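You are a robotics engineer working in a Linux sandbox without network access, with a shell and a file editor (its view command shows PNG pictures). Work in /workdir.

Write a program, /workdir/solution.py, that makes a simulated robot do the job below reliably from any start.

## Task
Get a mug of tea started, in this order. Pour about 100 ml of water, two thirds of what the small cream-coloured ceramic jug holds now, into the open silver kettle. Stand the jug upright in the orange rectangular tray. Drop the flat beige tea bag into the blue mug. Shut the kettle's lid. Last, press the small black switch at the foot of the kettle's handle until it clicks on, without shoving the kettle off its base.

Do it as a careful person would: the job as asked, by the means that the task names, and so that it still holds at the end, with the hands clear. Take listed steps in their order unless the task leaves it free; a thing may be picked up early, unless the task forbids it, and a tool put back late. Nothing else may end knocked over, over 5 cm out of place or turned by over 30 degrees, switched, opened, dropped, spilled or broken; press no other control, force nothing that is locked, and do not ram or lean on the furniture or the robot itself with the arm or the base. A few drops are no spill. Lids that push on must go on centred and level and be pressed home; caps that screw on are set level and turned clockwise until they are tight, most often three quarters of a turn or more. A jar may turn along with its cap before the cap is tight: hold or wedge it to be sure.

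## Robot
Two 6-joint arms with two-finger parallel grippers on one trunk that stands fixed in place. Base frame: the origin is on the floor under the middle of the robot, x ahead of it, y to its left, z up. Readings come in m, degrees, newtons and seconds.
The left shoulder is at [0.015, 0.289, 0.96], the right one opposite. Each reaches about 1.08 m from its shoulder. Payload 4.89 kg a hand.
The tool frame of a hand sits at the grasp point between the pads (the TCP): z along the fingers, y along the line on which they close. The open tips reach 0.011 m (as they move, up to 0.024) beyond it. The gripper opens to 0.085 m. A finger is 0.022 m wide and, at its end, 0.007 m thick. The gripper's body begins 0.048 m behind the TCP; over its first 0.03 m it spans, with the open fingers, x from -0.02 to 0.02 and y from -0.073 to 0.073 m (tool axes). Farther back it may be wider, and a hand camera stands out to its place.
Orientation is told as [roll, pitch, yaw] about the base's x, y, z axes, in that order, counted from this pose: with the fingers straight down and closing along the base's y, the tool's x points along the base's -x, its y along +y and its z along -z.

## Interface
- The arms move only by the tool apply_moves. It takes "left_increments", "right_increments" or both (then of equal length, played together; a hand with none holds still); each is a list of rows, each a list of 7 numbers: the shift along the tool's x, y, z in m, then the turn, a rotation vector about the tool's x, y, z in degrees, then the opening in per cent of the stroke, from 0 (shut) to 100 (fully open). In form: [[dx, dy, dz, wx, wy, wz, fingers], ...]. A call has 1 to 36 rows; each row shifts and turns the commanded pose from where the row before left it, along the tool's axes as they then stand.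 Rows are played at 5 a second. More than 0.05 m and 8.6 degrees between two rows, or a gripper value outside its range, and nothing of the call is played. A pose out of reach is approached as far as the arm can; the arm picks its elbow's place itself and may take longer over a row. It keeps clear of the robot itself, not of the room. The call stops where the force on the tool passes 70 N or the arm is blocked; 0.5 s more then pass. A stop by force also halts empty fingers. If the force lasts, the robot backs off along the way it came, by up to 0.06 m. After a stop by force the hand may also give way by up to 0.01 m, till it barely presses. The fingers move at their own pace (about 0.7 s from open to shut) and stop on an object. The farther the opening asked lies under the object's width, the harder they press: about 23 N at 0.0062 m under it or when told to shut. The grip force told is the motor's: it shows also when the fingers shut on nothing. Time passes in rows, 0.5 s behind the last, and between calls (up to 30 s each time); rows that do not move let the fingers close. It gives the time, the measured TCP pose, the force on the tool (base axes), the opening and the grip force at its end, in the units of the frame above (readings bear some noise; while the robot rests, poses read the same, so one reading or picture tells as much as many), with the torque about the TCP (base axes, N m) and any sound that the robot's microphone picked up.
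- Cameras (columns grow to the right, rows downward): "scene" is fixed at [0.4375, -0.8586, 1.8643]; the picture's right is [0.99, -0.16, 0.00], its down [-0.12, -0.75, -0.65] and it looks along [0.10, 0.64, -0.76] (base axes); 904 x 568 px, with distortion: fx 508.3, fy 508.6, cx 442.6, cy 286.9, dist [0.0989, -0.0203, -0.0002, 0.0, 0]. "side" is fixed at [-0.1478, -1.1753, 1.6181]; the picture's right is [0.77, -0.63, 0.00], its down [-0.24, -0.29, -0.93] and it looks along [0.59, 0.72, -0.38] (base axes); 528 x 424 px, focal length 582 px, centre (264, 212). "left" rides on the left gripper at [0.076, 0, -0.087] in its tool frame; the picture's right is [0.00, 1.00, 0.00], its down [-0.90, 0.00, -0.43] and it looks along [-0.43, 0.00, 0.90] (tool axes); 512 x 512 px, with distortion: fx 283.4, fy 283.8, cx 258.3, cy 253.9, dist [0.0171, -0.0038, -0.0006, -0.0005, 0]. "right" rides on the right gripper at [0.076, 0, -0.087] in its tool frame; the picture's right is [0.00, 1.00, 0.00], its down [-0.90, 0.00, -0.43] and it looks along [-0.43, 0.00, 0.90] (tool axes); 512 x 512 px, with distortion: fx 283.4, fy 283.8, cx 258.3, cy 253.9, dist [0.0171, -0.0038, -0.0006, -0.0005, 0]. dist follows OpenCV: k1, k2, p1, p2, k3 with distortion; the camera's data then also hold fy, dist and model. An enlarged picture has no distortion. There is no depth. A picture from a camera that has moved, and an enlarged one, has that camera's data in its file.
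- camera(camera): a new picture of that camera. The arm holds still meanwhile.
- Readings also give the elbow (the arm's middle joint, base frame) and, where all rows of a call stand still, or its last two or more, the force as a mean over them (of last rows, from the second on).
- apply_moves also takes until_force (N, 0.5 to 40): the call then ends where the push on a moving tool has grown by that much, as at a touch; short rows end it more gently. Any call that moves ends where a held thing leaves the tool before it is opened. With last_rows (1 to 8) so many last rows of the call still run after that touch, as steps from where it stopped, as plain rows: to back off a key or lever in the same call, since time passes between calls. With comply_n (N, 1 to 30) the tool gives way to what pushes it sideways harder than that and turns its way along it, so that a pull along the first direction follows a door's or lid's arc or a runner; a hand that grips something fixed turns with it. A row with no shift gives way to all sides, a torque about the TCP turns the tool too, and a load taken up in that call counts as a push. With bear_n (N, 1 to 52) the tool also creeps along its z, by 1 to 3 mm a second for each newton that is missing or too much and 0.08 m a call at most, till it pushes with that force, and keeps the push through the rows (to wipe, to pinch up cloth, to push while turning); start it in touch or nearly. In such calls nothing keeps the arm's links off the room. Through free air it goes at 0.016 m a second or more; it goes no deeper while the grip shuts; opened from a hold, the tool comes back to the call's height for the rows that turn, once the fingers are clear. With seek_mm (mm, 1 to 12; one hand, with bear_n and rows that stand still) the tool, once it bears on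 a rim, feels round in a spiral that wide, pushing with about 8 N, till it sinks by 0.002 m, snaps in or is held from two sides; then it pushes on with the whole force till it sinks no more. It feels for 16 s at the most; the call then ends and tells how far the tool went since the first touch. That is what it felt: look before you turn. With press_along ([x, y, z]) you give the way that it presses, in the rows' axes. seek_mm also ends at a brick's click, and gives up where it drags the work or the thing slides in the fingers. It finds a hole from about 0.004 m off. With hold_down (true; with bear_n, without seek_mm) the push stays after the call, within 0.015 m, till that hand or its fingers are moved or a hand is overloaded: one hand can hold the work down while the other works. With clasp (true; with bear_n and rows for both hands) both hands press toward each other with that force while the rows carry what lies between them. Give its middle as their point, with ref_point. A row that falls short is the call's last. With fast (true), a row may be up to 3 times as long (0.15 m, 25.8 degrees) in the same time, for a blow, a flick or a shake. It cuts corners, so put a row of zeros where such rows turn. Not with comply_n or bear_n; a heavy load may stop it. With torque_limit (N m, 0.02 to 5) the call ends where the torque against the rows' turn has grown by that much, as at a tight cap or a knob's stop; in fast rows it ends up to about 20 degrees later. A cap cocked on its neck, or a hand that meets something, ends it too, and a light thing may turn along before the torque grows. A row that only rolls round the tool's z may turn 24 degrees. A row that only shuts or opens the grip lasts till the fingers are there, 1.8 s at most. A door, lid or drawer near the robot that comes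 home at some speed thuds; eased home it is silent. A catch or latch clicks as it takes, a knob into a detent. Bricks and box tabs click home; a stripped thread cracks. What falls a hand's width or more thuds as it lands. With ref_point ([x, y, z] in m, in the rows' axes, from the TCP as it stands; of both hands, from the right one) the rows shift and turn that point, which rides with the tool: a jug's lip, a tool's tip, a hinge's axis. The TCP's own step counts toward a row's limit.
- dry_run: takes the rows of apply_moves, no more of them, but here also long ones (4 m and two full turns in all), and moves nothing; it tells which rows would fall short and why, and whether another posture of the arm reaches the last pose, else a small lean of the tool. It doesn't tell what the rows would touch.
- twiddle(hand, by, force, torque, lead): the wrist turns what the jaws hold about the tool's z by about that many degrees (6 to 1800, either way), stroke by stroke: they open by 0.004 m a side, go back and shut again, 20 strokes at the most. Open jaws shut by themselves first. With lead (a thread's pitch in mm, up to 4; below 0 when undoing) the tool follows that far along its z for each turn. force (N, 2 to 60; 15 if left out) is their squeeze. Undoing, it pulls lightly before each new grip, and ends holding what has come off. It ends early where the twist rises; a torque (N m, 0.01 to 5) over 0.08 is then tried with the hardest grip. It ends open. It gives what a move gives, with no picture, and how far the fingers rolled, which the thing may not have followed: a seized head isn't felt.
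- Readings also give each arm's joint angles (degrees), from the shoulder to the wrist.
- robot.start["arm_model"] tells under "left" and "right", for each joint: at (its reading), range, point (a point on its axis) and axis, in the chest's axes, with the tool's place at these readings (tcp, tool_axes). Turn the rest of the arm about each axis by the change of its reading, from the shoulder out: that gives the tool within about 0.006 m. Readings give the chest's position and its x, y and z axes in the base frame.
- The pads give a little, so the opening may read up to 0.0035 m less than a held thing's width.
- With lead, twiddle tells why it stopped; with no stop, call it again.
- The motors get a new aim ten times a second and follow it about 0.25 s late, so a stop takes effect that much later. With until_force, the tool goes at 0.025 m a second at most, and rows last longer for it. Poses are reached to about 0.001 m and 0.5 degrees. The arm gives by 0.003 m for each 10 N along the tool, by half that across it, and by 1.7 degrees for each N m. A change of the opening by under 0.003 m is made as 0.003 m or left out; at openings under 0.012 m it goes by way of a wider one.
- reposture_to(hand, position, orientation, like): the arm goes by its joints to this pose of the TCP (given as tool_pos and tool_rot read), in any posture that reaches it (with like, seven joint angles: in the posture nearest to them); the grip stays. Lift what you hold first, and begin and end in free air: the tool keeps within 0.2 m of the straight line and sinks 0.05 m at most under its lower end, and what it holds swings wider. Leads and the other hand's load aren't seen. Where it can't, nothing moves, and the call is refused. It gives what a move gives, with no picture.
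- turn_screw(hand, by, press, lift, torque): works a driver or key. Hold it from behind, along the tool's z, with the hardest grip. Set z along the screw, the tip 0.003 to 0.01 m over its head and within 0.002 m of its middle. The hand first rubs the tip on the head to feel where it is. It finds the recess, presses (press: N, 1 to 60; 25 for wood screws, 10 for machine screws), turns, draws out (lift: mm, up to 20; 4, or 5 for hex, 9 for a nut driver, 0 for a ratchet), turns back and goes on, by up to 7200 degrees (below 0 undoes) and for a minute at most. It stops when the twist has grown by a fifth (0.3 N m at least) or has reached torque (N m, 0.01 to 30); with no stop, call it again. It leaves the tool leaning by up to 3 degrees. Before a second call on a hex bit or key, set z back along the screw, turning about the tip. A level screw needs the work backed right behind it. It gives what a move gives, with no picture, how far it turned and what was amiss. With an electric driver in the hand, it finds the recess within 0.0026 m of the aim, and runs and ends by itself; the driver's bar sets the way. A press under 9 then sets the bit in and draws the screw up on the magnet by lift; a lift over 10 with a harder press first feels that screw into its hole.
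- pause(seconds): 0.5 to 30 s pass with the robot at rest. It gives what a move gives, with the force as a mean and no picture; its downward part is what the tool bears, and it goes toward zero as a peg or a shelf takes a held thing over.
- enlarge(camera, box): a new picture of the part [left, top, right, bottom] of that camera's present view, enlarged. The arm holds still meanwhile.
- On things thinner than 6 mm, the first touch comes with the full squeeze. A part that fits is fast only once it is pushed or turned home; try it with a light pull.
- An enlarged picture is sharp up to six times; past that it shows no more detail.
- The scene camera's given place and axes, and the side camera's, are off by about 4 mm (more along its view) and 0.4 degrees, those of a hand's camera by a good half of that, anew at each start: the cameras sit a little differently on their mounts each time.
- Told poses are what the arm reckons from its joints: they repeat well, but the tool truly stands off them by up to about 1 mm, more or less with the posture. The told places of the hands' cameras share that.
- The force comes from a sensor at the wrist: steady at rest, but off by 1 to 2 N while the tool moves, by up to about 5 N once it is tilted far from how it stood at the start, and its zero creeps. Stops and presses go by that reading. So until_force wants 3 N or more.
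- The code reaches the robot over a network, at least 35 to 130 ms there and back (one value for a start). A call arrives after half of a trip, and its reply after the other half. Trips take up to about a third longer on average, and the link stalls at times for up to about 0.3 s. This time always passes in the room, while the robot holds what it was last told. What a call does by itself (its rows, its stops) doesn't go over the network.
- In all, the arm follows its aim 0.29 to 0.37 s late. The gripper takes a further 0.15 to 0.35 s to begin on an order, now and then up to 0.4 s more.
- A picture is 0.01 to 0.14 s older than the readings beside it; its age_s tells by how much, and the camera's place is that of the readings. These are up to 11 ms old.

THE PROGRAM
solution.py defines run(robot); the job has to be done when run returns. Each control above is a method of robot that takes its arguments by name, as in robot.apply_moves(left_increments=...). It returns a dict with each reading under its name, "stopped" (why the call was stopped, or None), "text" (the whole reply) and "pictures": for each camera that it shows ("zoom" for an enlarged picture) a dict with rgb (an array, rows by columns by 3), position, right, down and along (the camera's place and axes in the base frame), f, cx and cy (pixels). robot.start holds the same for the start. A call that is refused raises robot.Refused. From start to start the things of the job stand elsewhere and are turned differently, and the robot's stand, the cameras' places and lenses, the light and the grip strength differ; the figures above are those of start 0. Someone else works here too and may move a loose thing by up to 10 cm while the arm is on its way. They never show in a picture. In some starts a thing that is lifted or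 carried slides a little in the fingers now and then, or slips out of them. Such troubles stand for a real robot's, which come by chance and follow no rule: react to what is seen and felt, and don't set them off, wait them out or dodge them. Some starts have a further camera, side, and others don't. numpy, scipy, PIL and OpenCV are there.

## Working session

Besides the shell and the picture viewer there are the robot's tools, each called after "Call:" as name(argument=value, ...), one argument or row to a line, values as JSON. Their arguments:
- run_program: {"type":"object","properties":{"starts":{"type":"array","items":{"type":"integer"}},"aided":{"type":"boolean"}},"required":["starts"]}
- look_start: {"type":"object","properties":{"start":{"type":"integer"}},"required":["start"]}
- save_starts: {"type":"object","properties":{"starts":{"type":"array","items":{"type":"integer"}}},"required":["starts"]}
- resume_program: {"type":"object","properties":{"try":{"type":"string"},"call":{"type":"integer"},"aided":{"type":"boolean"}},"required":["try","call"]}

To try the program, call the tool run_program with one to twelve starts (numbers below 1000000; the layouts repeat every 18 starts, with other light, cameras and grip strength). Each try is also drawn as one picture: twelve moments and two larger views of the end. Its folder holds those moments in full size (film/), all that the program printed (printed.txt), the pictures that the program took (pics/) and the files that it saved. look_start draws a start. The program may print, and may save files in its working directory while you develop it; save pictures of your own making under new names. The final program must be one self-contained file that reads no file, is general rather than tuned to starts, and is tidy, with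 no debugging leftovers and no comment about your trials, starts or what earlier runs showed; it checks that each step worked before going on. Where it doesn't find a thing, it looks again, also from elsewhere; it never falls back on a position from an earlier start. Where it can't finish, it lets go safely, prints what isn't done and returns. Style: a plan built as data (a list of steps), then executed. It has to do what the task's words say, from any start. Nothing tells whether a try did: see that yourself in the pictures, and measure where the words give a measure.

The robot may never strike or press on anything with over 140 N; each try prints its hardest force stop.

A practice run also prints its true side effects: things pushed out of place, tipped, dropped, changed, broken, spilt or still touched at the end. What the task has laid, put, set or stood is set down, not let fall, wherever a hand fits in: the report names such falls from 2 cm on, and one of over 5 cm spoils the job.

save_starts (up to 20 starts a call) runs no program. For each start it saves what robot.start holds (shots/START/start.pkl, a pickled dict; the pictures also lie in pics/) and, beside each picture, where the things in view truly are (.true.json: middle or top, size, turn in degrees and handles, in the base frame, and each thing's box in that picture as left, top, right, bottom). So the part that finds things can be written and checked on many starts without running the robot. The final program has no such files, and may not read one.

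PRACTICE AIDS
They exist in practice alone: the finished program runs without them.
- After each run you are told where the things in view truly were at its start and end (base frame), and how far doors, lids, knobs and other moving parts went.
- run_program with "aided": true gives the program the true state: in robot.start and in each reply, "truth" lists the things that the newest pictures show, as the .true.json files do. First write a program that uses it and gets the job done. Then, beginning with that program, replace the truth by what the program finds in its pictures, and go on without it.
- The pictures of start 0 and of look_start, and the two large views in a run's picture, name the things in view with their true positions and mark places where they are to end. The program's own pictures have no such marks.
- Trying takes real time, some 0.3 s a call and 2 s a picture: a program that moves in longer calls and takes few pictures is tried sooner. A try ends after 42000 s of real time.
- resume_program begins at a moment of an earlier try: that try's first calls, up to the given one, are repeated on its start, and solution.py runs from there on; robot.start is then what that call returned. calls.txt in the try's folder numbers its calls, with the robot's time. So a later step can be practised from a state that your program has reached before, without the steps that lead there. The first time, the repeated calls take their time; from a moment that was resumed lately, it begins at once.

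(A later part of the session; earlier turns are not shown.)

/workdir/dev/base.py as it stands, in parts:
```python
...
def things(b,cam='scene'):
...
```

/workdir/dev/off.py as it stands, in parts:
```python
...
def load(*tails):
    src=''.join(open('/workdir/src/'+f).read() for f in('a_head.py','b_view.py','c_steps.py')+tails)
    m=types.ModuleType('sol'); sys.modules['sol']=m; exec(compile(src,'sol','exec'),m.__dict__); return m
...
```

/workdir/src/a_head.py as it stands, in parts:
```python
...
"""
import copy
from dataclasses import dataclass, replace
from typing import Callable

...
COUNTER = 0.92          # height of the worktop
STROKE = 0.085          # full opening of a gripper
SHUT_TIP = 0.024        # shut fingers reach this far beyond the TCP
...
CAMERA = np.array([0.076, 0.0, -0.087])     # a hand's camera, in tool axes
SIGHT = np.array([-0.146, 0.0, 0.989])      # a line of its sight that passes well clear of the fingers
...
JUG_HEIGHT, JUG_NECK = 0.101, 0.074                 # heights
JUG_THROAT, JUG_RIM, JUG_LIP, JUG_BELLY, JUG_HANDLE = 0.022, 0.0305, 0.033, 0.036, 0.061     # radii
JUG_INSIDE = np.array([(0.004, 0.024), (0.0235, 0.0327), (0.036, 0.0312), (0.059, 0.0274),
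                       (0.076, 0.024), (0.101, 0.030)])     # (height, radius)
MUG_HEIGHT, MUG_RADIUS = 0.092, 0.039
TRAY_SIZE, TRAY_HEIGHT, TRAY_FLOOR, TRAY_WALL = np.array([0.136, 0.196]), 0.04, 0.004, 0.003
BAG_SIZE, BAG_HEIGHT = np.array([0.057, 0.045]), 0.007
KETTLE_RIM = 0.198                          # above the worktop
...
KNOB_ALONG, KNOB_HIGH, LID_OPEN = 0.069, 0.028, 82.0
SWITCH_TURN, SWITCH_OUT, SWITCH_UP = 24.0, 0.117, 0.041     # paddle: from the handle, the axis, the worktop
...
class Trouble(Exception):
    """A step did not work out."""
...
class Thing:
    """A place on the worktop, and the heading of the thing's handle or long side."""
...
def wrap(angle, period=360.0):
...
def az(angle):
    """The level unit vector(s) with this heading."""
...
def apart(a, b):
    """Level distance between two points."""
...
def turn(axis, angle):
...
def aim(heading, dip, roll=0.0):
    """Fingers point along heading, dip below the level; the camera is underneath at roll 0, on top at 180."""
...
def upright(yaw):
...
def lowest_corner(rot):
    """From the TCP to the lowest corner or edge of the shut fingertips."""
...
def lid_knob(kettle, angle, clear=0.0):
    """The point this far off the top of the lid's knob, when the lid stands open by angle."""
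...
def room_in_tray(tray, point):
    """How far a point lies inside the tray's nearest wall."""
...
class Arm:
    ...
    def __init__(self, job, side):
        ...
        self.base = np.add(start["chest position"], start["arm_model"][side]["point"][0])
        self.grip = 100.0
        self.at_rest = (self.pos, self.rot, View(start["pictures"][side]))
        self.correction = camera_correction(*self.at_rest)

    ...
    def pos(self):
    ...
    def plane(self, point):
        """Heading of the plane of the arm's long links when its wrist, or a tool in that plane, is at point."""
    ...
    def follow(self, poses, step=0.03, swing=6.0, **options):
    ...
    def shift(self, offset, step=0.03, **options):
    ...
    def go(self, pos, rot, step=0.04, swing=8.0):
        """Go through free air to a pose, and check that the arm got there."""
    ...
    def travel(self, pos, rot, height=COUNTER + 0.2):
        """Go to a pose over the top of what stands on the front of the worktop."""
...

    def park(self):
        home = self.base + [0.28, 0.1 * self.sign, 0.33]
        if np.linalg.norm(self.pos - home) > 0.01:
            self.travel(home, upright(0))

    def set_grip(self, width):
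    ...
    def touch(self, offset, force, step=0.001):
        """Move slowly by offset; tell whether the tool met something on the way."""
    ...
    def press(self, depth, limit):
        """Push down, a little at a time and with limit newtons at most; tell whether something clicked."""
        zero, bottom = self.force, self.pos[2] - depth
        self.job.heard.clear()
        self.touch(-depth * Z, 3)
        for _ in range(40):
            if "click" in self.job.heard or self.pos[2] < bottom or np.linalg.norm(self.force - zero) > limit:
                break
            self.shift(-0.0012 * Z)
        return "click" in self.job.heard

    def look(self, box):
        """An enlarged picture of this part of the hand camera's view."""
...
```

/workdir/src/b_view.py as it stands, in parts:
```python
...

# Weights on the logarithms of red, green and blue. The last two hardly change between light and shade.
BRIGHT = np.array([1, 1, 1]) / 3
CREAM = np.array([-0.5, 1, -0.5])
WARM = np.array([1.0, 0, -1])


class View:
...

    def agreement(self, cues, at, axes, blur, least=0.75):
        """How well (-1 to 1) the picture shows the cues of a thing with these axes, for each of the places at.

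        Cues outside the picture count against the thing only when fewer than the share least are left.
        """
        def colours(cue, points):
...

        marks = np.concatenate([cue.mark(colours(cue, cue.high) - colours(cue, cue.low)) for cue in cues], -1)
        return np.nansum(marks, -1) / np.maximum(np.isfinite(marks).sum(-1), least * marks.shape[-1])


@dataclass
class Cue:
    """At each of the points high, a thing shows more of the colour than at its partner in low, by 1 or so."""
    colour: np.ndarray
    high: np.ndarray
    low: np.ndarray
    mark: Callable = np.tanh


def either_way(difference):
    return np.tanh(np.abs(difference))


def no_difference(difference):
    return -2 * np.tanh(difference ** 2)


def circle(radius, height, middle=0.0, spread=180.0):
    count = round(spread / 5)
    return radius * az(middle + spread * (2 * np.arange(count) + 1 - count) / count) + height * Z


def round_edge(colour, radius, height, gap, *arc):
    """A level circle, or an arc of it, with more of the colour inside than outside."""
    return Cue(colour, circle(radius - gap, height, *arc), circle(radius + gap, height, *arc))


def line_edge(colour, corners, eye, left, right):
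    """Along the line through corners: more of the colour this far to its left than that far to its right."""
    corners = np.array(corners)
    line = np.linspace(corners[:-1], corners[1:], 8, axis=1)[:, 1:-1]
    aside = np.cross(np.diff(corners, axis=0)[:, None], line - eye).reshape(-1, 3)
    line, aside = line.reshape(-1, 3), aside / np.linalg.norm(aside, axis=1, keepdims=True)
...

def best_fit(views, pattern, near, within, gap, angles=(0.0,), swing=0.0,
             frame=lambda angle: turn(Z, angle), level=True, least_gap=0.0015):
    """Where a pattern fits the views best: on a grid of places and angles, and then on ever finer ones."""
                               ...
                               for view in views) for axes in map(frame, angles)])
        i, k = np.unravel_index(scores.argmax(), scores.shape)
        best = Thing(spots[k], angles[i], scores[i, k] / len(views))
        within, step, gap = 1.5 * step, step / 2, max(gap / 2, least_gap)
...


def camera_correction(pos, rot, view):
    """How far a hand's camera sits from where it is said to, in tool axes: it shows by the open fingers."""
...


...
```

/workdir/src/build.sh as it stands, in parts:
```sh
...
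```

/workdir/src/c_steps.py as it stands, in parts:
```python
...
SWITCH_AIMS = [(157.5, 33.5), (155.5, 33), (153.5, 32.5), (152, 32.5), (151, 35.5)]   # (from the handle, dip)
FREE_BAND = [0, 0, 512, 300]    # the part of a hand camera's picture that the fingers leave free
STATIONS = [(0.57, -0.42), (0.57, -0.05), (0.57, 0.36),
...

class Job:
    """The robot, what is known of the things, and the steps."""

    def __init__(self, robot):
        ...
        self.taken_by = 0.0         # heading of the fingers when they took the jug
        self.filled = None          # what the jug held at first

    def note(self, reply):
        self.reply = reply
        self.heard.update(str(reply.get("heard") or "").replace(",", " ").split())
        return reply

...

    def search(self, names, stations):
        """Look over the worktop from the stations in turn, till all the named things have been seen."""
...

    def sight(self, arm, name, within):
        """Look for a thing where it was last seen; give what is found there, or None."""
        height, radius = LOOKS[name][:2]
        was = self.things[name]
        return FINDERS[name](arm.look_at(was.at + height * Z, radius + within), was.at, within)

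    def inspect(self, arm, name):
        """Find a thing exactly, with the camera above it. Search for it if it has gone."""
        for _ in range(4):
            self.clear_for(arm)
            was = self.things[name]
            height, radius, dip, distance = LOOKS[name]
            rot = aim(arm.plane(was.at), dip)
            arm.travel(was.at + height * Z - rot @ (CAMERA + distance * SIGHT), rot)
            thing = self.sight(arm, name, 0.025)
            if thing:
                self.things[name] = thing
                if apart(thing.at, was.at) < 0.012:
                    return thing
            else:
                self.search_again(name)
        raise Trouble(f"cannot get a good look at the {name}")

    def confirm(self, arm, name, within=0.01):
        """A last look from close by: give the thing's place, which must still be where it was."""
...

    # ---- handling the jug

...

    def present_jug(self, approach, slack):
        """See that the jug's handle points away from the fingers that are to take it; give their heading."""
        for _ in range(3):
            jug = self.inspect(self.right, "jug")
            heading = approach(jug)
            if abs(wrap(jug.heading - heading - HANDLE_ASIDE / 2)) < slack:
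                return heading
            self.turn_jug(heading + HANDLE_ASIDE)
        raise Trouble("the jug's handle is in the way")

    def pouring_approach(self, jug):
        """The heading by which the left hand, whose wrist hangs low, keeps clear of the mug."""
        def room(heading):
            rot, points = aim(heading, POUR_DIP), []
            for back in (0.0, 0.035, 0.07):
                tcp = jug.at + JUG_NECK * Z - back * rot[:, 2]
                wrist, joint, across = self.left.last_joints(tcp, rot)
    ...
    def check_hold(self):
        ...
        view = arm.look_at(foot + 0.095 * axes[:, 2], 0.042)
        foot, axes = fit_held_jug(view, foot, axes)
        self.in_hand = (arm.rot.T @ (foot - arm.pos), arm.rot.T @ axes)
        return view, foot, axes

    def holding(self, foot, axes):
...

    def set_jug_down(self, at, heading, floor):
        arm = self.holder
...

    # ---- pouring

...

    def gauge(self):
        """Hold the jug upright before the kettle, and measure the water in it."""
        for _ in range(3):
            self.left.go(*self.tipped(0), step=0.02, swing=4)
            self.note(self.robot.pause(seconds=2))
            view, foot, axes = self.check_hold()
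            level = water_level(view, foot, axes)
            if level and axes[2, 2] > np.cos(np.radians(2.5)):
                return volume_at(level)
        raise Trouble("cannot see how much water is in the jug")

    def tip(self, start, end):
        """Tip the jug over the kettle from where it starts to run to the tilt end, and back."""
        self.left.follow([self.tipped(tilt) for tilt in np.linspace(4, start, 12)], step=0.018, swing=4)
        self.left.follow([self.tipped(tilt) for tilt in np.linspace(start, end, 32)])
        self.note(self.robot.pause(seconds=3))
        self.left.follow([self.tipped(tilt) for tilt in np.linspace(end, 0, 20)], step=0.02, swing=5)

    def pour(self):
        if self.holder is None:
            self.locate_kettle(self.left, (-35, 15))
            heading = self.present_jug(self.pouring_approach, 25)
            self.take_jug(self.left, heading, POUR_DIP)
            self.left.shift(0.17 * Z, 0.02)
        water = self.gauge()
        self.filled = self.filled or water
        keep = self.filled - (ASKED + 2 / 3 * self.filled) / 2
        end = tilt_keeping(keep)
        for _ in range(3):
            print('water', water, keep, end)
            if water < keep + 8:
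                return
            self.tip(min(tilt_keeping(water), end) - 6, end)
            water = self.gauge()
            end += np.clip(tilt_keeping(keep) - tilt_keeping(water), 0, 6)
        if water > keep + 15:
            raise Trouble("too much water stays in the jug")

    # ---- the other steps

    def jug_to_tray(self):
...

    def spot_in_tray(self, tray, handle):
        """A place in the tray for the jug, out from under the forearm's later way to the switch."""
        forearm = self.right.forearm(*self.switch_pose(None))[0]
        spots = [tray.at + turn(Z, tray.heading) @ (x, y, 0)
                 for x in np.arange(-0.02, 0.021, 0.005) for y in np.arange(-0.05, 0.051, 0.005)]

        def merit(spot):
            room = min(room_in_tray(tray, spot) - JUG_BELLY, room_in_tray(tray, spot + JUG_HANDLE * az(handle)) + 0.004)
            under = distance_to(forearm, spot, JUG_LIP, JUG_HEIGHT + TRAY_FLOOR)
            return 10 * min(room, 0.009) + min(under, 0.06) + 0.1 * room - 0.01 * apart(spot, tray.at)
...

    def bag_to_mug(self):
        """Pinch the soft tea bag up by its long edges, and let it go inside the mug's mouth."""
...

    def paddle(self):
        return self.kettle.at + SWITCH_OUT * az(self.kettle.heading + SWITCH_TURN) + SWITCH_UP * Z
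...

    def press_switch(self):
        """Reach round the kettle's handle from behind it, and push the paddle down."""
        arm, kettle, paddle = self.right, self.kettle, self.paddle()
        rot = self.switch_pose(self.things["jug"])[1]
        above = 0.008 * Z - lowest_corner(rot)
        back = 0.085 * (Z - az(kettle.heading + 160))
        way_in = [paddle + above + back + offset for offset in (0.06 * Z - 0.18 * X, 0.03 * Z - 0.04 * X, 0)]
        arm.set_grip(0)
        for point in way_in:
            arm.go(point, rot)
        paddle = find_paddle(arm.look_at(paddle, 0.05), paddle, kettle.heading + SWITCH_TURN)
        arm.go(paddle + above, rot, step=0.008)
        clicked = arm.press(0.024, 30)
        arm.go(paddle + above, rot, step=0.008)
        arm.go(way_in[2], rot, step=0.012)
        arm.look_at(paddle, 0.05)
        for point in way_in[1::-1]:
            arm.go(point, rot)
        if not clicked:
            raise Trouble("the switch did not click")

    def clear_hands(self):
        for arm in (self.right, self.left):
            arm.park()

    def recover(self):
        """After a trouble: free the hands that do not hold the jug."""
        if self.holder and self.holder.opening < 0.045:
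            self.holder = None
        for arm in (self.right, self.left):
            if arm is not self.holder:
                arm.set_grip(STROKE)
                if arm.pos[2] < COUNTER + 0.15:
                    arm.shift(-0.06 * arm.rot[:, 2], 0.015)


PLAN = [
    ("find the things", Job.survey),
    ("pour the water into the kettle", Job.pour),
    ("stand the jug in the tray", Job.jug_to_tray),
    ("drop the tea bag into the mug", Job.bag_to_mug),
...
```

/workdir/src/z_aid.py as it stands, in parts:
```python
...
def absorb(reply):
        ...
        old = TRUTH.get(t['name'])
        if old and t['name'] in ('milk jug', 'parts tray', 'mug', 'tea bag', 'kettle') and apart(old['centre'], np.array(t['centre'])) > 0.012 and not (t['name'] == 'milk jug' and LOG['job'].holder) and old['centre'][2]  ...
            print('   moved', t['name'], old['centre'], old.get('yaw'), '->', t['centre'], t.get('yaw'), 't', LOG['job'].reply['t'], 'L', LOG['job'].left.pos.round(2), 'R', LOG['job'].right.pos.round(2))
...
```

View /workdir/view/a.png

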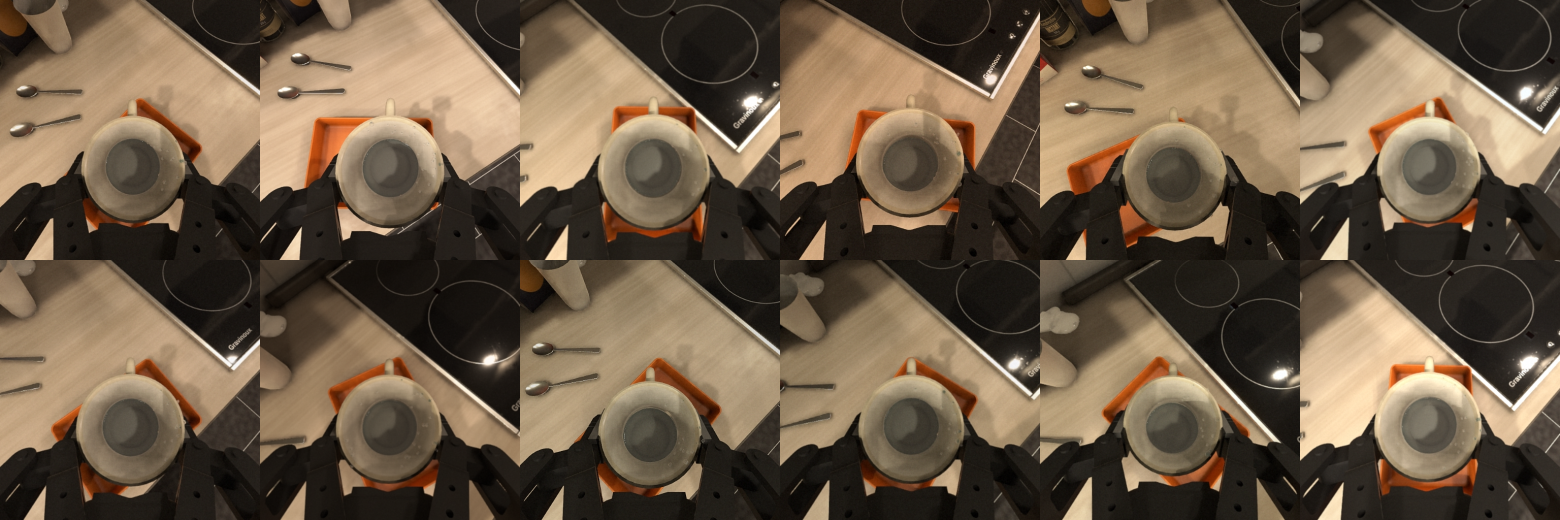

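```bash
cd /workdir/src; cp c_steps.py ../dev/c_steps_old.py; python3 - <<'E'
s=open('b_view.py').read()
s=s.replace('''# Weights on the logarithms of red, green and blue. The last two hardly change between light and shade.
BRIGHT = np.array([1, 1, 1]) / 3
CREAM = np.array([-0.5, 1, -0.5])
WARM = np.array([1.0, 0, -1])
''','''# Weights on the logarithms of red, green and blue. All but the first hardly change between light and shade.
BRIGHT = np.array([1, 1, 1]) / 3
CREAM = np.array([-0.5, 1, -0.5])
WARM = np.array([1.0, 0, -1])
BEIGE = CREAM + 0.15 * WARM + 0.035 * BRIGHT
''')
s=s.replace('''def no_difference(difference):
    return -2 * np.tanh(difference ** 2)


''','')
s=s.replace('''    def agreement(self, cues, at, axes, blur, least=0.75):
        """How well (-1 to 1) the picture shows the cues of a thing with these axes, for each of the places at.

        Cues outside the picture count against the thing only when fewer than the share least are left.
''','''    def agreement(self, cues, at, axes, blur):
        """How well (-1 to 1) the picture shows the cues of a thing with these axes, for each of the places at.

        Up to a quarter of the cues may lie outside the picture without counting against the thing.
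''').replace("least * marks.shape[-1]","0.75 * marks.shape[-1]")
s=s.replace('''def best_fit(views, pattern, near, within, gap, angles=(0.0,), swing=0.0,
             frame=lambda angle: turn(Z, angle), level=True, least_gap=0.0015):''','''def best_fit(views, pattern, near, within, gap, angles=(0.0,), swing=0.0,
             frame=lambda angle: turn(Z, angle), level=True, least_gap=0.0015, avoid=()):''')
s=s.replace('''        i, k = np.unravel_index(scores.argmax(), scores.shape)
''','''        for place in avoid:
            scores[:, np.linalg.norm((spots - place)[:, :2], axis=1) < 0.06] = -1
        i, k = np.unravel_index(scores.argmax(), scores.shape)
''')
s=s.replace('''def camera_correction(''','''@dataclass
class Kind:
    """How a kind of thing is recognised, and from where it is looked at."""
    pattern: Callable
    gap: float              # between the points of a cue
    least: float            # the least score that counts
    height: float
    radius: float
    distance: float         # of the camera
    dip: float = 84.0       # of the fingers
    angle_step: float = 0   # between the headings that are tried, if it is not round
    pale: bool = False      # it differs little from the worktop, and other things may pass for it


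KINDS = {
    "jug": Kind(jug_pattern, 0.002, 0.26, JUG_HEIGHT, 0.05, 0.17),
    "mug": Kind(mug_pattern, 0.003, 0.3, MUG_HEIGHT, 0.05, 0.17),
    "tray": Kind(tray_pattern, 0.006, 0.45, TRAY_HEIGHT, 0.12, 0.3, dip=66, angle_step=7.5),
    "tea bag": Kind(bag_pattern, 0.004, 0.35, BAG_HEIGHT, 0.05, 0.19, angle_step=18, pale=True),
}


def find(name, view, near, within, others=()):
    """The named thing if the view shows it near a place, else None. A wide search is coarser and stricter."""
    kind, wide = KINDS[name], 1.3 if within > 0.2 else 1
    angles = np.arange(0, 180, kind.angle_step or 180.0)
    thing = best_fit([view.plain() if kind.pale else view], kind.pattern, near, within, wide * kind.gap,
                     angles, kind.angle_step / 2, avoid=others if kind.pale else ())
    return thing if thing.score > wide * kind.least else None


def camera_correction(''')
s=s.rstrip('\n')+'''


def water_level(view, foot, axes):
    """The height of the water in the upright jug, or None: it shows where its far edge meets the wall."""
    levels = np.arange(0.008, 0.068, 0.00025)
    scores = [view.agreement([round_edge(-WARM / 0.2, radius, level, 0.0008, 0, 45)], foot, axes, 0.0003)
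              for level, radius in zip(levels, np.interp(levels, *JUG_INSIDE.T))]
    return float(levels[np.argmax(scores)]) if max(scores) > 0.2 else None


def shows_bag_in_mug(view, mug):
    """Whether something beige lies on the part of the mug's grey bottom that the camera sees."""
    bottom = mug.at + np.concatenate([circle(radius, 0.012) for radius in (0.006, 0.013, 0.019, 0.024)])
    mouth = bottom + (MUG_HEIGHT - 0.012) * (view.eye - bottom) / (view.eye - bottom)[:, 2:]
    seen = bottom[np.linalg.norm((mouth - mug.at)[:, :2], axis=1) < MUG_RADIUS - 0.007]
    low, high = np.nanpercentile(view.sample(BEIGE, seen, 0.0015), (10, 80))
    return high - low > 0.03


def shows_lid_shut(view, kettle):
    """Whether the black knob of the lid, seen from the side, ends where it does when the lid is down."""
    knob, above = (view.sample(BRIGHT, np.array([lid_knob(kettle, 0, clear) for clear in heights]), 0.0005)
                   for heights in ((-0.009, -0.007, -0.005), (0.006, 0.009, 0.012)))
    return above.min() - knob.mean() > 0.4


def shows_lamp(view):
    """Whether the blue lamp in the kettle's switch is lit."""
    warm = view.channel(WARM, 2)
    return np.median(warm) - warm.min() > 1

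'''
open('b_view.py','w').write(s)

s=open('a_head.py').read()
s=s.replace('''        self.grip = 100.0
''','''        self.grip = 100.0
        self.trail = []     # the way back out of a tight place
''')
s=s.replace('''    def park(self):
        home = self.base + [0.28, 0.1 * self.sign, 0.33]
        if np.linalg.norm(self.pos - home) > 0.01:
            self.travel(home, upright(0))
''','''    def enter(self, pos, rot, step=0.04):
        """Go on into a tight place, and remember the way back."""
        self.trail.append((self.pos, self.rot, step))
        self.go(pos, rot, step)

    def leave(self, left_over=0):
        """Go back the way that was entered by, all but its first left_over legs."""
        while len(self.trail) > left_over:
            self.go(*self.trail.pop())

    @property
    def parked(self):
        return np.linalg.norm(self.pos - self.home) < 0.01

    def park(self):
        if not self.parked:
            self.travel(self.home, upright(0))
''')
s=s.replace('''        self.grip = 100.0
        self.trail''','''        self.home = self.base + [0.28, 0.1 * self.sign, 0.33]
        self.grip = 100.0
        self.trail''')
s=s.replace('''        """Push down, a little at a time and with limit newtons at most; tell whether something clicked."""
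        zero, bottom = self.force, self.pos[2] - depth
        self.job.heard.clear()
        self.touch(-depth * Z, 3)
        for _ in range(40):
            if "click" in self.job.heard or self.pos[2] < bottom or np.linalg.norm(self.force - zero) > limit:
                break
            self.shift(-0.0012 * Z)
        return "click" in self.job.heard
''','''        """Push down, a little at a time; tell whether something clicked or bore the limit, in newtons."""
        zero, bottom = self.force, self.pos[2] - depth
        self.job.heard.clear()
        self.touch(-depth * Z, 3)
        for _ in range(40):
            if "click" in self.job.heard or np.linalg.norm(self.force - zero) > limit:
                return True
            if self.pos[2] < bottom:
                break
            self.shift(-0.0012 * Z)
        return False
''')
open('a_head.py','w').write(s)

s=open('c_steps.py').read()
def cut(a,b): return s[s.index(a):s.index(b)]
def sub(a,b,new):
    global s
    s=s.replace(cut(a,b),new)
sub('FREE_BAND =','class Job','''STATIONS = [[(0.52, y) for y in (-0.46, -0.19, 0.08, 0.38)],            # to look over the worktop from,
            [(0.56, y) for y in (0.52, 0.22, -0.1, -0.33, -0.6)]]       # in a first and a second round
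PAST_FINGERS = [96, 30, 416, 300]       # parts of a hand camera's picture
PAST_JUG = [76, 30, 436, 215]
WIDE_AHEAD = [0, 0, 512, 340]


''')
s=s.replace('''        self.filled = None          # what the jug held at first
''','''        self.filled = None          # what the jug held at first
        self.water = None           # what it holds now
        self.tilt = None            # how far it is tipped to pour
        self.lid_down = self.switched_on = False
''')
sub('    def search(self','    def sight(','''    def scan(self, x, y):
        """A view of the worktop from high up, and the middle of what it shows."""
        arm = self.left if y > 0 else self.right
        self.clear_for(arm)
        arm.travel(np.array([x, y, COUNTER + 0.43]), aim(0, 80))
        return arm.look(PAST_FINGERS), np.array([x + 0.02, y, COUNTER])

    def search(self, names=tuple(KINDS)):
        """Look over the whole worktop for things, and once more from elsewhere if one is missing."""
        for stations in STATIONS:
            scans, missing = [self.scan(x, y) for x, y in stations], []
            for name in names:
                others = [thing.at for other, thing in self.things.items() if other != name]
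                found = [thing for view, middle in scans if (thing := find(name, view, middle, 0.25, others))]
                if found:
                    self.things[name] = max(found, key=lambda thing: thing.score)
                else:
                    missing.append(name)
            if not missing:
                return
            names = missing
        raise Trouble("cannot find the " + " or the ".join(names))

''')
sub('    def sight(','    def confirm(','''    def sight(self, arm, name, within):
        """Look for a thing where it was last seen; give what is found there, or None."""
        kind, at = KINDS[name], self.things[name].at
        return find(name, arm.look_at(at + kind.height * Z, kind.radius + within), at, within)

    def inspect(self, arm, name):
        """Find a thing exactly, with the camera above it. Search for it if it has gone."""
        kind = KINDS[name]
        for _ in range(4):
            self.clear_for(arm)
            was = self.things[name]
            rot = aim(arm.plane(was.at), kind.dip)
            arm.travel(was.at + kind.height * Z - rot @ (CAMERA + kind.distance * SIGHT), rot)
            thing = self.sight(arm, name, 0.025)
            if thing:
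                self.things[name] = thing
                if apart(thing.at, was.at) < 0.012:
                    return thing
            else:
                self.search([name])
        raise Trouble(f"cannot get a good look at the {name}")

''')
sub('    def confirm(','    # ---- handling','''    def confirm(self, arm, name):
        """A last look from close by: give the thing's place, which must still be where it was."""
        thing = self.sight(arm, name, 0.015)
        if not thing or apart(thing.at, self.things[name].at) > 0.01:
            raise Trouble(f"the {name} is no longer where it was")
        return thing.at

    def spot_kettle(self, arm):
        """The kettle's rough place, as seen from the front."""
        for y in arm.sign * np.array([0.17, 0.4, -0.05]):
            arm.travel(np.array([0.53, y, COUNTER + 0.32]), aim(0, 40))
            kettle = best_fit([arm.look(WIDE_AHEAD)], kettle_body_pattern, np.array([0.85, y, COUNTER]), 0.25, 0.005)
            if kettle.score > 0.33:
                return kettle
        raise Trouble("cannot find the kettle")

    def locate_kettle(self, arm, headings):
        """Find the kettle and its handle exactly, looking along each of the headings."""
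        self.clear_for(arm)
        near, self.kettle = (self.kettle or self.spot_kettle(arm)).at, None
        views = []
        for heading in headings:
            arm.travel(near - 0.23 * az(heading) + 0.3 * Z, aim(heading, 48))
            views.append(arm.look_at(near + 0.14 * Z, 0.19))
        kettle = best_fit(views, kettle_pattern, near, 0.025, 0.004, np.arange(-180.0, 180, 4), 4)
        if kettle.score < 0.38:
            raise Trouble("cannot get a good look at the kettle")
        self.kettle = kettle

''')
sub('    def present_jug(','    def pouring_approach','''    def present_jug(self, approach, slack):
        """See that the jug's handle points away from the fingers that are to take it; give their heading."""
        arm = self.right
        for _ in range(3):
            jug, views = self.inspect(arm, "jug"), []
            for aside in (0.04, -0.08):
                arm.shift(aside * arm.rot[:, 1])
                views.append(arm.look_at(jug.at + JUG_NECK * Z, JUG_HANDLE + 0.005))
            jug.heading = handle_heading(views, jug.at)
            heading = approach(jug)
            if abs(wrap(jug.heading - heading - HANDLE_ASIDE / 2)) < slack:
                return heading
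            self.turn_jug(heading + HANDLE_ASIDE)
        raise Trouble("the jug's handle is in the way")

''')
s=s.replace('''        foot, axes = fit_held_jug(view, foot, axes)
        self.in_hand = (arm.rot.T @ (foot - arm.pos), arm.rot.T @ axes)
        return view, foot, axes
''','''        foot, axes, score = fit_held_jug(view, foot, axes, arm.rot[:, 1])
        if score < 0.3:
            raise Trouble("cannot see how the jug sits in the fingers")
        self.in_hand = (arm.rot.T @ (foot - arm.pos), arm.rot.T @ axes)
        return view, foot, axes
''')
sub('    def set_jug_down(','    # ---- pouring','''    def set_jug_down(self, at, heading):
        """Lower the jug onto a place; it must meet nothing before it gets there."""
        arm = self.holder
        self.carry(at + 0.055 * Z, heading, 0.012)
        self.check_hold()
        self.carry(at + 0.05 * Z, heading, 0.007)
        planned = arm.pos[2] - 0.05
        if not arm.touch(-0.065 * Z, 4, 0.0015) or arm.pos[2] > planned + 0.016:
            arm.shift(0.03 * Z, 0.01)
            raise Trouble("the jug did not meet the ground where it should")
        arm.set_grip(STROKE)
        self.holder = None
        self.things["jug"] = Thing(at)
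        arm.shift(-0.07 * arm.rot[:, 2], 0.015)

    def put_jug_back(self):
        """Stand the jug where it was taken from."""
        at = self.things["jug"].at
        self.carry(at + 0.14 * Z, self.taken_by)
        self.set_jug_down(at, self.taken_by)

''')
sub('    def gauge(','    def spot_in_tray','''    def gauge(self):
        """Hold the jug upright before the kettle, and measure the water in it."""
        self.water = None
        for _ in range(3):
            self.left.go(*self.tipped(0), step=0.02, swing=4)
            self.wait(2)
            view, foot, axes = self.check_hold()
            level = water_level(view, foot, axes)
            if level and axes[2, 2] > np.cos(np.radians(2.5)):
                self.water = volume_at(level)
                self.filled = self.filled or self.water
                return
        raise Trouble("cannot see how much water is in the jug")

    def to_keep(self):
        """What is to stay in the jug."""
        return self.filled - (ASKED + 2 / 3 * self.filled) / 2

    def enough_poured(self):
        return self.water is not None and self.water < self.to_keep() + 12

    def pour(self):
        """Tip the jug as far as its shape asks for what is to stay in it; farther if that was not enough."""
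        arm = self.left
        if self.holder is None:
            self.locate_kettle(arm, (-35, 15))
            self.take_jug(arm, self.present_jug(self.pouring_approach, 25), POUR_DIP)
            arm.shift(0.17 * Z, 0.02)
        self.gauge()
        if self.enough_poured():
            return
        start, end = tilt_keeping(self.water) - 6, tilt_keeping(self.to_keep())
        if self.tilt:
            end = max(end, self.tilt + min(end - tilt_keeping(self.water), 5))
        arm.follow([self.tipped(tilt) for tilt in np.linspace(4, start, 12)], step=0.018, swing=4)
        self.check_hold()
        arm.go(*self.tipped(start), step=0.005, swing=1.5)
        arm.follow([self.tipped(tilt) for tilt in np.linspace(start, end, 36)])
        self.wait(3)
        self.tilt = end
        arm.follow([self.tipped(tilt) for tilt in np.linspace(end, 0, 20)], step=0.02, swing=5)
        self.gauge()

    # ---- the jug into the tray

    def jug_in_tray(self):
        if self.holder:
            return False
        tray = self.inspect(self.right, "tray")
        return room_in_tray(tray, self.inspect(self.right, "jug").at) > JUG_BELLY - 0.01

    def move_jug(self):
        """Carry the jug to the tray, look once more where that stands, and set the jug down in it."""
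        arm = self.right
        if self.holder is None:
            self.take_jug(arm, self.present_jug(self.carrying_approach, 35), CARRY_DIP)
            arm.shift(0.055 * Z, 0.02)
        for _ in range(3):
            tray = self.things["tray"]
            heading = arm.plane(tray.at) - 25
            self.carry(tray.at - 0.1 * az(heading) + 0.08 * Z, heading)
            self.check_hold()
            seen = find("tray", arm.look(PAST_JUG), tray.at, 0.13)
            if not seen:
                break
            if apart(seen.at, tray.at) < 0.008:
                spot = self.spot_in_tray(tray, heading + self.things["jug"].heading - self.taken_by)
                self.carry(spot + 0.076 * Z, heading)
                self.set_jug_down(spot, heading)
                return
            self.things["tray"] = seen
        self.put_jug_back()
        raise Trouble("the tray is no longer where it was")

''')
s=s.replace("turn(Z, tray.heading) @ (x, y, 0)\n","turn(Z, tray.heading) @ (x, y, TRAY_FLOOR)\n").replace("JUG_HEIGHT + TRAY_FLOOR)","JUG_HEIGHT)")
s=s.replace('''    def note(self, reply):''','''    def wait(self, seconds):
        self.note(self.robot.pause(seconds=seconds))

    def note(self, reply):''')
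sub('    def bag_to_mug(','    def paddle(','''    # ---- the tea bag into the mug

    def peer_into_mug(self):
        mug = self.things["mug"]
        return shows_bag_in_mug(self.left.look_at(mug.at + MUG_HEIGHT * Z, MUG_RADIUS), mug)

    def bag_in_mug(self):
        self.inspect(self.left, "mug")
        return self.peer_into_mug()

    def take_bag(self):
        """Pinch the soft tea bag up by its long edges; give the pose in which it was lifted."""
        arm = self.left
        arm.set_grip(0.062)
        bag = self.inspect(arm, "tea bag")
        middle = arm.plane(bag.at)
        rot = upright(middle + wrap(bag.heading - middle, 180))
        arm.go(bag.at + 0.055 * Z, rot)
        arm.go(self.confirm(arm, "tea bag") + 0.027 * Z, rot, step=0.01)
        if not arm.touch(-0.016 * Z, 4):
            raise Trouble("the fingers met no worktop")
        for rise, width in ((0.0035, 0.04), (0.002, 0.018)):      # the fingertips come forward as they shut
            arm.shift(rise * Z, 0.003)
            arm.set_grip(width)
        arm.shift(0.02 * Z, 0.01)
        return arm.pos, rot

    def move_bag(self):
        """Let the tea bag go inside the mug's mouth; open the fingers wider if it clings to them."""
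        arm, taken = self.left, self.take_bag()
        try:
            mug = self.inspect(arm, "mug")
        except Trouble:
            arm.travel(*taken)
            raise
        rim, rot = mug.at + MUG_HEIGHT * Z, upright(arm.plane(mug.at))
        for height, width in ((0.013, 0.044), (0.03, STROKE)):
            arm.go(rim + 0.075 * Z, rot)
            arm.go(rim + height * Z, rot, step=0.012)
            arm.set_grip(width)
            arm.go(rim + 0.1 * Z, rot)
            if self.peer_into_mug():
                return

    # ---- the kettle

    def shut_lid(self):
        """Push the lid over by its knob, then press the knob down till the catch takes."""
        arm = self.right
        self.locate_kettle(arm, (10, 45))
        rot = aim(self.kettle.heading + 123, 30)
        front = -0.16 * az(self.kettle.heading + 110)
        behind, *arc = [lid_knob(self.kettle, angle, clear) - (SHUT_TIP - 0.005) * rot[:, 2] for angle, clear in
                        ((LID_OPEN, 0.035), *((angle, 0.011) for angle in (LID_OPEN, 72, 62, 52, 42, 30)))]
        on_top = lid_knob(self.kettle, 2, 0.012) - lowest_corner(rot)
        arm.set_grip(0)
        arm.go(behind + front, rot)
        arm.enter(behind, rot)
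        arm.trail = [(on_top + 0.025 * Z + offset, rot, 0.03) for offset in (front, 0)]
        arm.follow([(point, rot) for point in arc], step=0.004)
        arm.go(on_top, rot, step=0.012)
        pressed = arm.press(0.026, 48)
        arm.leave()
        view = arm.look_at(self.kettle.at + (KETTLE_RIM + 0.04) * Z, 0.09)
        self.lid_down = pressed and shows_lid_shut(view, self.kettle)

''')
s=s[:s.index('    def press_switch(')]+'''    def press_switch(self):
        """Reach round the kettle's handle from behind it, push the paddle down, and see that its lamp is lit."""
        arm, kettle = self.right, self.kettle
        rot = self.switch_pose(self.things["jug"])[1]
        above = 0.008 * Z - lowest_corner(rot)
        back = self.paddle() + above + 0.085 * (Z - az(kettle.heading + 160))
        arm.set_grip(0)
        arm.go(back + 0.06 * Z - 0.18 * X, rot)
        arm.enter(back + 0.03 * Z - 0.04 * X, rot)
        arm.enter(back, rot)
        view = arm.look_at(self.paddle(), 0.05)
        if not shows_lamp(view):
            paddle = best_fit([view], paddle_pattern, self.paddle(), 0.012, 0.002,
                              (kettle.heading + SWITCH_TURN,), least_gap=0.001)
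            if paddle.score < 0.25:
                arm.leave()
                self.locate_kettle(arm, (10, 45))
                raise Trouble("cannot see the switch")
            arm.enter(paddle.at + above, rot, step=0.008)
            arm.enter(paddle.at + above - 0.001 * Z, rot, step=0.008)
            arm.press(0.023, 45)
            arm.leave(2)
            view = arm.look_at(self.paddle(), 0.05)
        self.switched_on = shows_lamp(view)
        arm.leave()

    # ---- troubles, and the end

    def clear_hands(self):
        for arm in (self.right, self.left):
            arm.park()

    def recover(self):
        """After a trouble: free the hands, but for one that still has the jug."""
        self.wait(1.5)
        if self.holder and self.holder.opening < 0.045:
            self.holder = None
        for arm in (self.right, self.left):
            if arm.trail:
                arm.leave()
            elif arm is not self.holder:
                arm.set_grip(STROKE)
                if arm.pos[2] < COUNTER + 0.15:
                    arm.shift(-0.06 * arm.rot[:, 2], 0.015)

    def give_up(self):
        if self.holder:
            self.put_jug_back()
        self.clear_hands()


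@dataclass
class Step:
    """What is to be done, how it is done, and how it is known to be done."""
    what: str
    action: Callable
    done: Callable


PLAN = [
    Step("find the things", Job.search, lambda job: len(job.things) == len(KINDS)),
    Step("pour the water into the kettle", Job.pour, Job.enough_poured),
    Step("put the jug down for the other hand", Job.put_jug_back, lambda job: job.holder is None),
    Step("stand the jug in the tray", Job.move_jug, Job.jug_in_tray),
    Step("drop the tea bag into the mug", Job.move_bag, Job.bag_in_mug),
    Step("shut the kettle's lid", Job.shut_lid, lambda job: job.lid_down),
    Step("press the kettle's switch", Job.press_switch, lambda job: job.switched_on),
    Step("take the hands away", Job.clear_hands, lambda job: job.left.parked and job.right.parked),
]
TRIES = 4


def guarded(job, action):
    """What an action gives, or None after a trouble, which is told and recovered from."""
    try:
        return action(job)
    except (Trouble, job.robot.Refused) as trouble:
        print(f"Trouble: {trouble}")
        with suppress(Trouble, job.robot.Refused):
            job.recover()
        return None


def carry_out(job, step):
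    """Do a step till it is seen to be done; tell whether it is."""
    for _ in range(TRIES):
        done = guarded(job, step.done)
        if done:
            return True
        if done is not None:
            guarded(job, step.action)
    return bool(guarded(job, step.done))


def run(robot):
    job = Job(robot)
    for index, step in enumerate(PLAN):
        if not carry_out(job, step):
            guarded(job, Job.give_up)
            print("Not done:", "; ".join(rest.what for rest in PLAN[index:]))
            return
        print("Done:", step.what)
'''
open('c_steps.py','w').write(s)
s=open('a_head.py').read()
s=s.replace('import copy\n','import copy\nfrom contextlib import suppress\n')
s=s.replace('''JUG_INSIDE = np.array([(0.004, 0.024), (0.0235, 0.0327), (0.036, 0.0312), (0.059, 0.0274),
                       (0.076, 0.024), (0.101, 0.030)])     # (height, radius)''','''JUG_INSIDE = np.array([(0.004, 0.0245), (0.0235, 0.0317), (0.036, 0.0302), (0.059, 0.0259),
                       (0.074, 0.022), (0.101, 0.029)])     # (height, radius)''')
open('a_head.py','w').write(s)
E
cat > z_log.py <<'E'


# ================================================================ development aid: errors against the truth
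TRUE_NAME = {'jug': 'milk jug', 'tray': 'parts tray', 'mug': 'mug', 'tea bag': 'tea bag'}
def say(*a): print('%4d' % LOG['job'].reply['t'], *a)
def err(thing, true_name, period=0):
    if true_name not in TRUTH: return 'no truth'
    t = true_thing(true_name)
    return 'e%.1f' % (1000 * apart(thing.at, t.at)) + (' a%.1f' % wrap(thing.heading - t.heading, period) if period else '')
_best_fit = best_fit
def best_fit(views, pattern, near, within, *a, **k):
    b = _best_fit(views, pattern, near, within, *a, **k); n = pattern.__name__[:-8]
    tn = {'jug': 'milk jug', 'tray': 'parts tray', 'mug': 'mug', 'bag': 'tea bag', 'kettle': 'kettle', 'kettle_body': 'kettle'}.get(n)
    LOG.setdefault('fits', []).append('%s%s %.2f %s' % (n, '*' if within > .2 else '', b.score, err(b, tn, {'tray': 180, 'bag': 180, 'kettle': 360}.get(n, 0)) if tn else ('%.0f' % b.heading if n == 'held_jug' else '')))
    return b
_hh = handle_heading
def handle_heading(views, at):
    h = _hh(views, at); LOG['fits'].append('handle a%.0f' % wrap(h - true_thing('milk jug').heading)); return h
_wl = water_level
def water_level(view, foot, axes):
    h = _wl(view, foot, axes); LOG['fits'].append('LEVEL %s %s' % (h and round(h, 4), h and round(volume_at(h)))); return h
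for _n in ('shows_bag_in_mug', 'shows_lid_shut', 'shows_lamp'):
    def _w(*a, _f=globals()[_n], _n=_n):
        r = _f(*a); LOG['fits'].append('%s %d' % (_n[6:], r)); return r
    globals()[_n] = _w
_carry_out = carry_out
def carry_out(job, step):
    r = _carry_out(job, step); fits = LOG.pop('fits', []); LOG['fits'] = []
    with open('fits.txt', 'a') as f: print('%4d' % job.reply['t'], step.what[:14], '|', '; '.join(fits), 'tilt %s' % job.tilt if 'pour' in step.what else '', file=f)
    return r
E
sed -i 's/            if r.get(.heard.): print.*/            if r.get("heard") and "click" not in r["heard"]: print("   heard", r["heard"], r["t"])/' z_aid.py
sed -i "s/and old\['centre'\]\[2\] < 1.04 and t\['centre'\]\[2\] < 1.04:/and old['centre'][2] < 1.04 and t['centre'][2] < 1.04 and apart(old['centre'], np.array(t['centre'])) > (0.028 if t['name'] == 'milk jug' else 0.012) and t['name'] != 'tea bag':/" z_aid.py
./build.sh z_aid.py z_log.py; cd ../dev; python3 -c "
from off import *
m=load()
for h in(.02,.027,.053,.055,.06): print(h,round(m.volume_at(h)))
for t in(45,50,55,60,66,73.5,79,86): print(t,round(m.volume_kept(t)))"; python3 -m pyflakes ../solution.py 2>&1 | head
```

```text
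built
0.02 39
0.027 60
0.053 131
0.055 135
0.06 146
45 166
50 153
55 135
60 113
66 83
73.5 48
79 31
86 18
python3.13: No module named pyflakes
```

Call:
run_program(
  starts=[302,304],
  aided=true,
)

```text
start 302: the program ran to its end; ended at 458 s after 267 calls; force stops 0; side effects: none; picture: runs/016_start302/film.png
truly, at the start (base frame, m): milk jug middle [0.492, -0.101, 0.971], turned 3.0 degrees; kettle middle [0.831, 0.149, 1.031], turned -78.0 degrees; parts tray middle [0.56, -0.439, 0.94], turned 93.0 degrees; tea bag middle [0.55, 0.03, 0.924]; mug middle [0.546, 0.439, 0.966], turned 19.0 degrees; kettle lid middle [0.836, 0.13, 1.177], turned to 82.0 degrees (shut 0.0, open 82.0); kettle switch middle [0.89, 0.088, 0.958], turned to -0.0 degrees (shut 0.0, open 14.0)
truly, at the end (base frame, m): milk jug middle [0.573, -0.446, 0.975], turned -135.0 degrees; kettle middle [0.831, 0.149, 1.031], turned -78.0 degrees; parts tray middle [0.56, -0.439, 0.94], turned 93.0 degrees; tea bag middle [0.536, 0.427, 0.94]; mug middle [0.546, 0.438, 0.966], turned 19.0 degrees; kettle lid middle [0.826, 0.175, 1.125], turned to -0.0 degrees (shut 0.0, open 82.0); kettle switch middle [0.89, 0.089, 0.949], turned to 14.0 degrees (shut 0.0, open 14.0)
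truly, parts that move: kettle lid turns from 0 (shut) to 82 (open) degrees: 82 at the start, -0 to 82 on the way, -0 at the end; kettle switch turns from 0 (shut) to 14 (open) degrees: -0 at the start, -0 to 14 on the way, 14 at the end; glass cupboard door turns from 0 (shut) to 100 (open) degrees: 0 at the start, 0 to 0 on the way, 0 at the end; cutlery drawer slides from 0 (shut) to 420 (open) mm: 0 at the start, 0 to 0 on the way, 0 at the end; utensil drawer slides from 0 (shut) to 420 (open) mm: 0 at the start, 0 to 0 on the way, 0 at the end
Done: find the things
Done: pour the water into the kettle
Done: put the jug down for the other hand
Done: stand the jug in the tray
Done: drop the tea bag into the mug
Done: shut the kettle's lid
Done: press the kettle's switch
Done: take the hands away

start 304: the program ran to its end; ended at 330 s after 185 calls; force stops 0; side effects: none; picture: runs/016_start304/film.png
truly, at the start (base frame, m): milk jug middle [0.552, -0.153, 0.971], turned 120.0 degrees; kettle middle [0.831, 0.149, 1.031], turned -78.0 degrees; parts tray middle [0.561, -0.531, 0.94], turned 143.0 degrees; tea bag middle [0.55, 0.03, 0.924]; mug middle [0.53, 0.466, 0.966], turned 75.0 degrees; kettle lid middle [0.836, 0.13, 1.177], turned to 82.0 degrees (shut 0.0, open 82.0); kettle switch middle [0.89, 0.088, 0.958], turned to -0.0 degrees (shut 0.0, open 14.0)
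truly, at the end (base frame, m): milk jug middle [0.558, -0.533, 0.975], turned -142.0 degrees; kettle middle [0.831, 0.149, 1.031], turned -78.0 degrees; parts tray middle [0.561, -0.531, 0.94], turned 143.0 degrees; tea bag middle [0.528, 0.454, 0.936]; mug middle [0.53, 0.466, 0.966], turned 75.0 degrees; kettle lid middle [0.826, 0.175, 1.125], turned to -0.0 degrees (shut 0.0, open 82.0); kettle switch middle [0.89, 0.089, 0.949], turned to 14.0 degrees (shut 0.0, open 14.0)
truly, parts that move: kettle lid turns from 0 (shut) to 82 (open) degrees: 82 at the start, -0 to 82 on the way, -0 at the end; kettle switch turns from 0 (shut) to 14 (open) degrees: -0 at the start, -0 to 14 on the way, 14 at the end; glass cupboard door turns from 0 (shut) to 100 (open) degrees: 0 at the start, 0 to 0 on the way, 0 at the end; cutlery drawer slides from 0 (shut) to 420 (open) mm: 0 at the start, 0 to 0 on the way, 0 at the end; utensil drawer slides from 0 (shut) to 420 (open) mm: 0 at the start, 0 to 0 on the way, 0 at the end; hob power key slides from 0 (shut) to 2 (open) mm: -0 at the start, -0 to -0 on the way, -0 at the end
Done: find the things
Done: pour the water into the kettle
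Done: put the jug down for the other hand
Done: stand the jug in the tray
Done: drop the tea bag into the mug
Done: shut the kettle's lid
Done: press the kettle's switch
Done: take the hands away
```

```bash
cd /workdir/runs; for r in 016_start302 016_start304; do echo $r; cat $r/fits.txt | cut -c1-1500; done
```

```text
016_start302
  15 find the thing | fingers 0.67 ; fingers 0.57 ; jug* 0.21 e534.9; jug* 0.59 e2.0; jug* 0.49 e0.8; jug* 0.23 e355.0; mug* 0.09 e893.1; mug* 0.10 e804.0; mug* 0.07 e281.0; mug* 0.75 e0.3; tray* 0.89 e1.6 a0.1; tray* 0.65 e3.4 a-0.2; tray* 0.04 e520.2 a26.1; tray* 0.10 e1009.1 a65.8; bag* 0.20 e591.0 a-37.9; bag* 0.68 e1.8 a-0.4; bag* 0.87 e2.7 a-0.4; bag* 0.69 e513.5 a2.6 
 142 pour the water | kettle_body* 0.63 e2.4; kettle 0.59 e1.4 a-1.3; jug 0.58 e1.7; handle a-1; jug 0.40 e1.2; jug 0.58 e2.5; handle a2; jug 0.59 e2.0; held_jug 0.71 -1; held_jug 0.69 -3; LEVEL 0.053 131; held_jug 0.71 -0; LEVEL 0.0525 129; held_jug 0.62 2; held_jug 0.64 -0; LEVEL 0.0195 37 tilt 76.7996311860805
 166 put the jug do | held_jug 0.64 -1 
 235 stand the jug  | tray 0.90 e1.9 a0.1; jug 0.53 e3.1; jug 0.53 e4.0; handle a1; jug 0.56 e2.7; held_jug 0.67 -1; held_jug 0.73 -3; tray 0.63 e1.3 a-0.5; held_jug 0.74 0; tray 0.82 e1.2 a0.1; jug 0.82 e1.2 
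 388 drop the tea b | mug 0.95 e0.4; bag_in_mug 0; bag 0.86 e0.4 a-1.1; bag 0.82 e1.3 a-0.4; mug 0.95 e0.5; bag_in_mug 0; bag_in_mug 0; mug 0.94 e0.5; bag_in_mug 0; bag 0.20 e108.7 a-36.0; bag* 0.20 e800.2 a66.7; bag* 0.24 e394.8 a-18.8; bag* 0.53 e11.8 a21.0; bag* 0.57 e5.2 a-2.3; bag 0.60 e3.4 a-24.8; bag 0.51 e4.5 a-6.0; mug 0.95 e0.5; bag_in_mug 0; bag_in_mug 0; mug 0.95 e0.8; bag_in_mug 0; bag 0.57 e2.9 a17.6; bag 0.52 e1.2 a29.6; mug 0.95 e0.8; bag_in_mug 1; mug 0.95 e0.6; bag_in_mug 1 
 426 shut the kettl | kettle 0.67 e3.4 a2.0; lid_shut 1 
 453 press the kett | lamp 0; paddle 0.40 ; lamp 1 
 457 take the hands |  
016_start304
  15 find the thing | fingers 0.63 ; fingers 0.69 ; jug* 0.23 e505.9; jug* 0.58 e2.0; jug* 0.37 e2.2; jug* 0.24 e370.8; mug* 0.09 e1018.3; mug* 0.10 e865.1; mug* 0.08 e290.3; mug* 0.75 e2.2; tray* 0.88 e1.9 a-0.2; tray* 0.11 e90.7 a86.7; tray* 0.06 e762.3 a39.2; tray* 0.13 e1124.2 a77.0; bag* 0.29 e465.1 a-28.1; bag* 0.80 e1.1 a-1.1; bag* 0.74 e3.1 a0.4; bag* 0.28 e300.9 a-67.9 
 132 pour the water | kettle_body* 0.62 e4.6; kettle 0.65 e1.8 a0.0; jug 0.67 e1.9; handle a2; jug 0.43 e2.3; jug 0.67 e1.5; handle a-1; jug 0.56 e1.0; held_jug 0.73 -1; held_jug 0.75 0; LEVEL 0.0505 125; held_jug 0.59 0; held_jug 0.70 -0; LEVEL 0.0205 40 tilt 78.18806822705322
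 155 put the jug do | held_jug 0.67 0 
 221 stand the jug  | tray 0.90 e0.8 a-0.2; jug 0.60 e1.7; jug 0.60 e1.7; handle a1; jug 0.52 e1.8; held_jug 0.67 1; held_jug 0.80 1; tray 0.72 e3.0 a-0.8; held_jug 0.79 0; tray 0.80 e0.4 a-0.2; jug 0.82 e0.8 
 262 drop the tea b | mug 0.94 e1.6; bag_in_mug 0; bag 0.79 e1.3 a-1.1; bag 0.79 e0.9 a-1.1; mug 0.93 e1.8; bag_in_mug 1; mug 0.93 e1.8; bag_in_mug 1 
 299 shut the kettl | kettle 0.80 e1.1 a0.7; lid_shut 1 
 326 press the kett | lamp 0; paddle 0.44 ; lamp 1 
 330 take the hands |  
```

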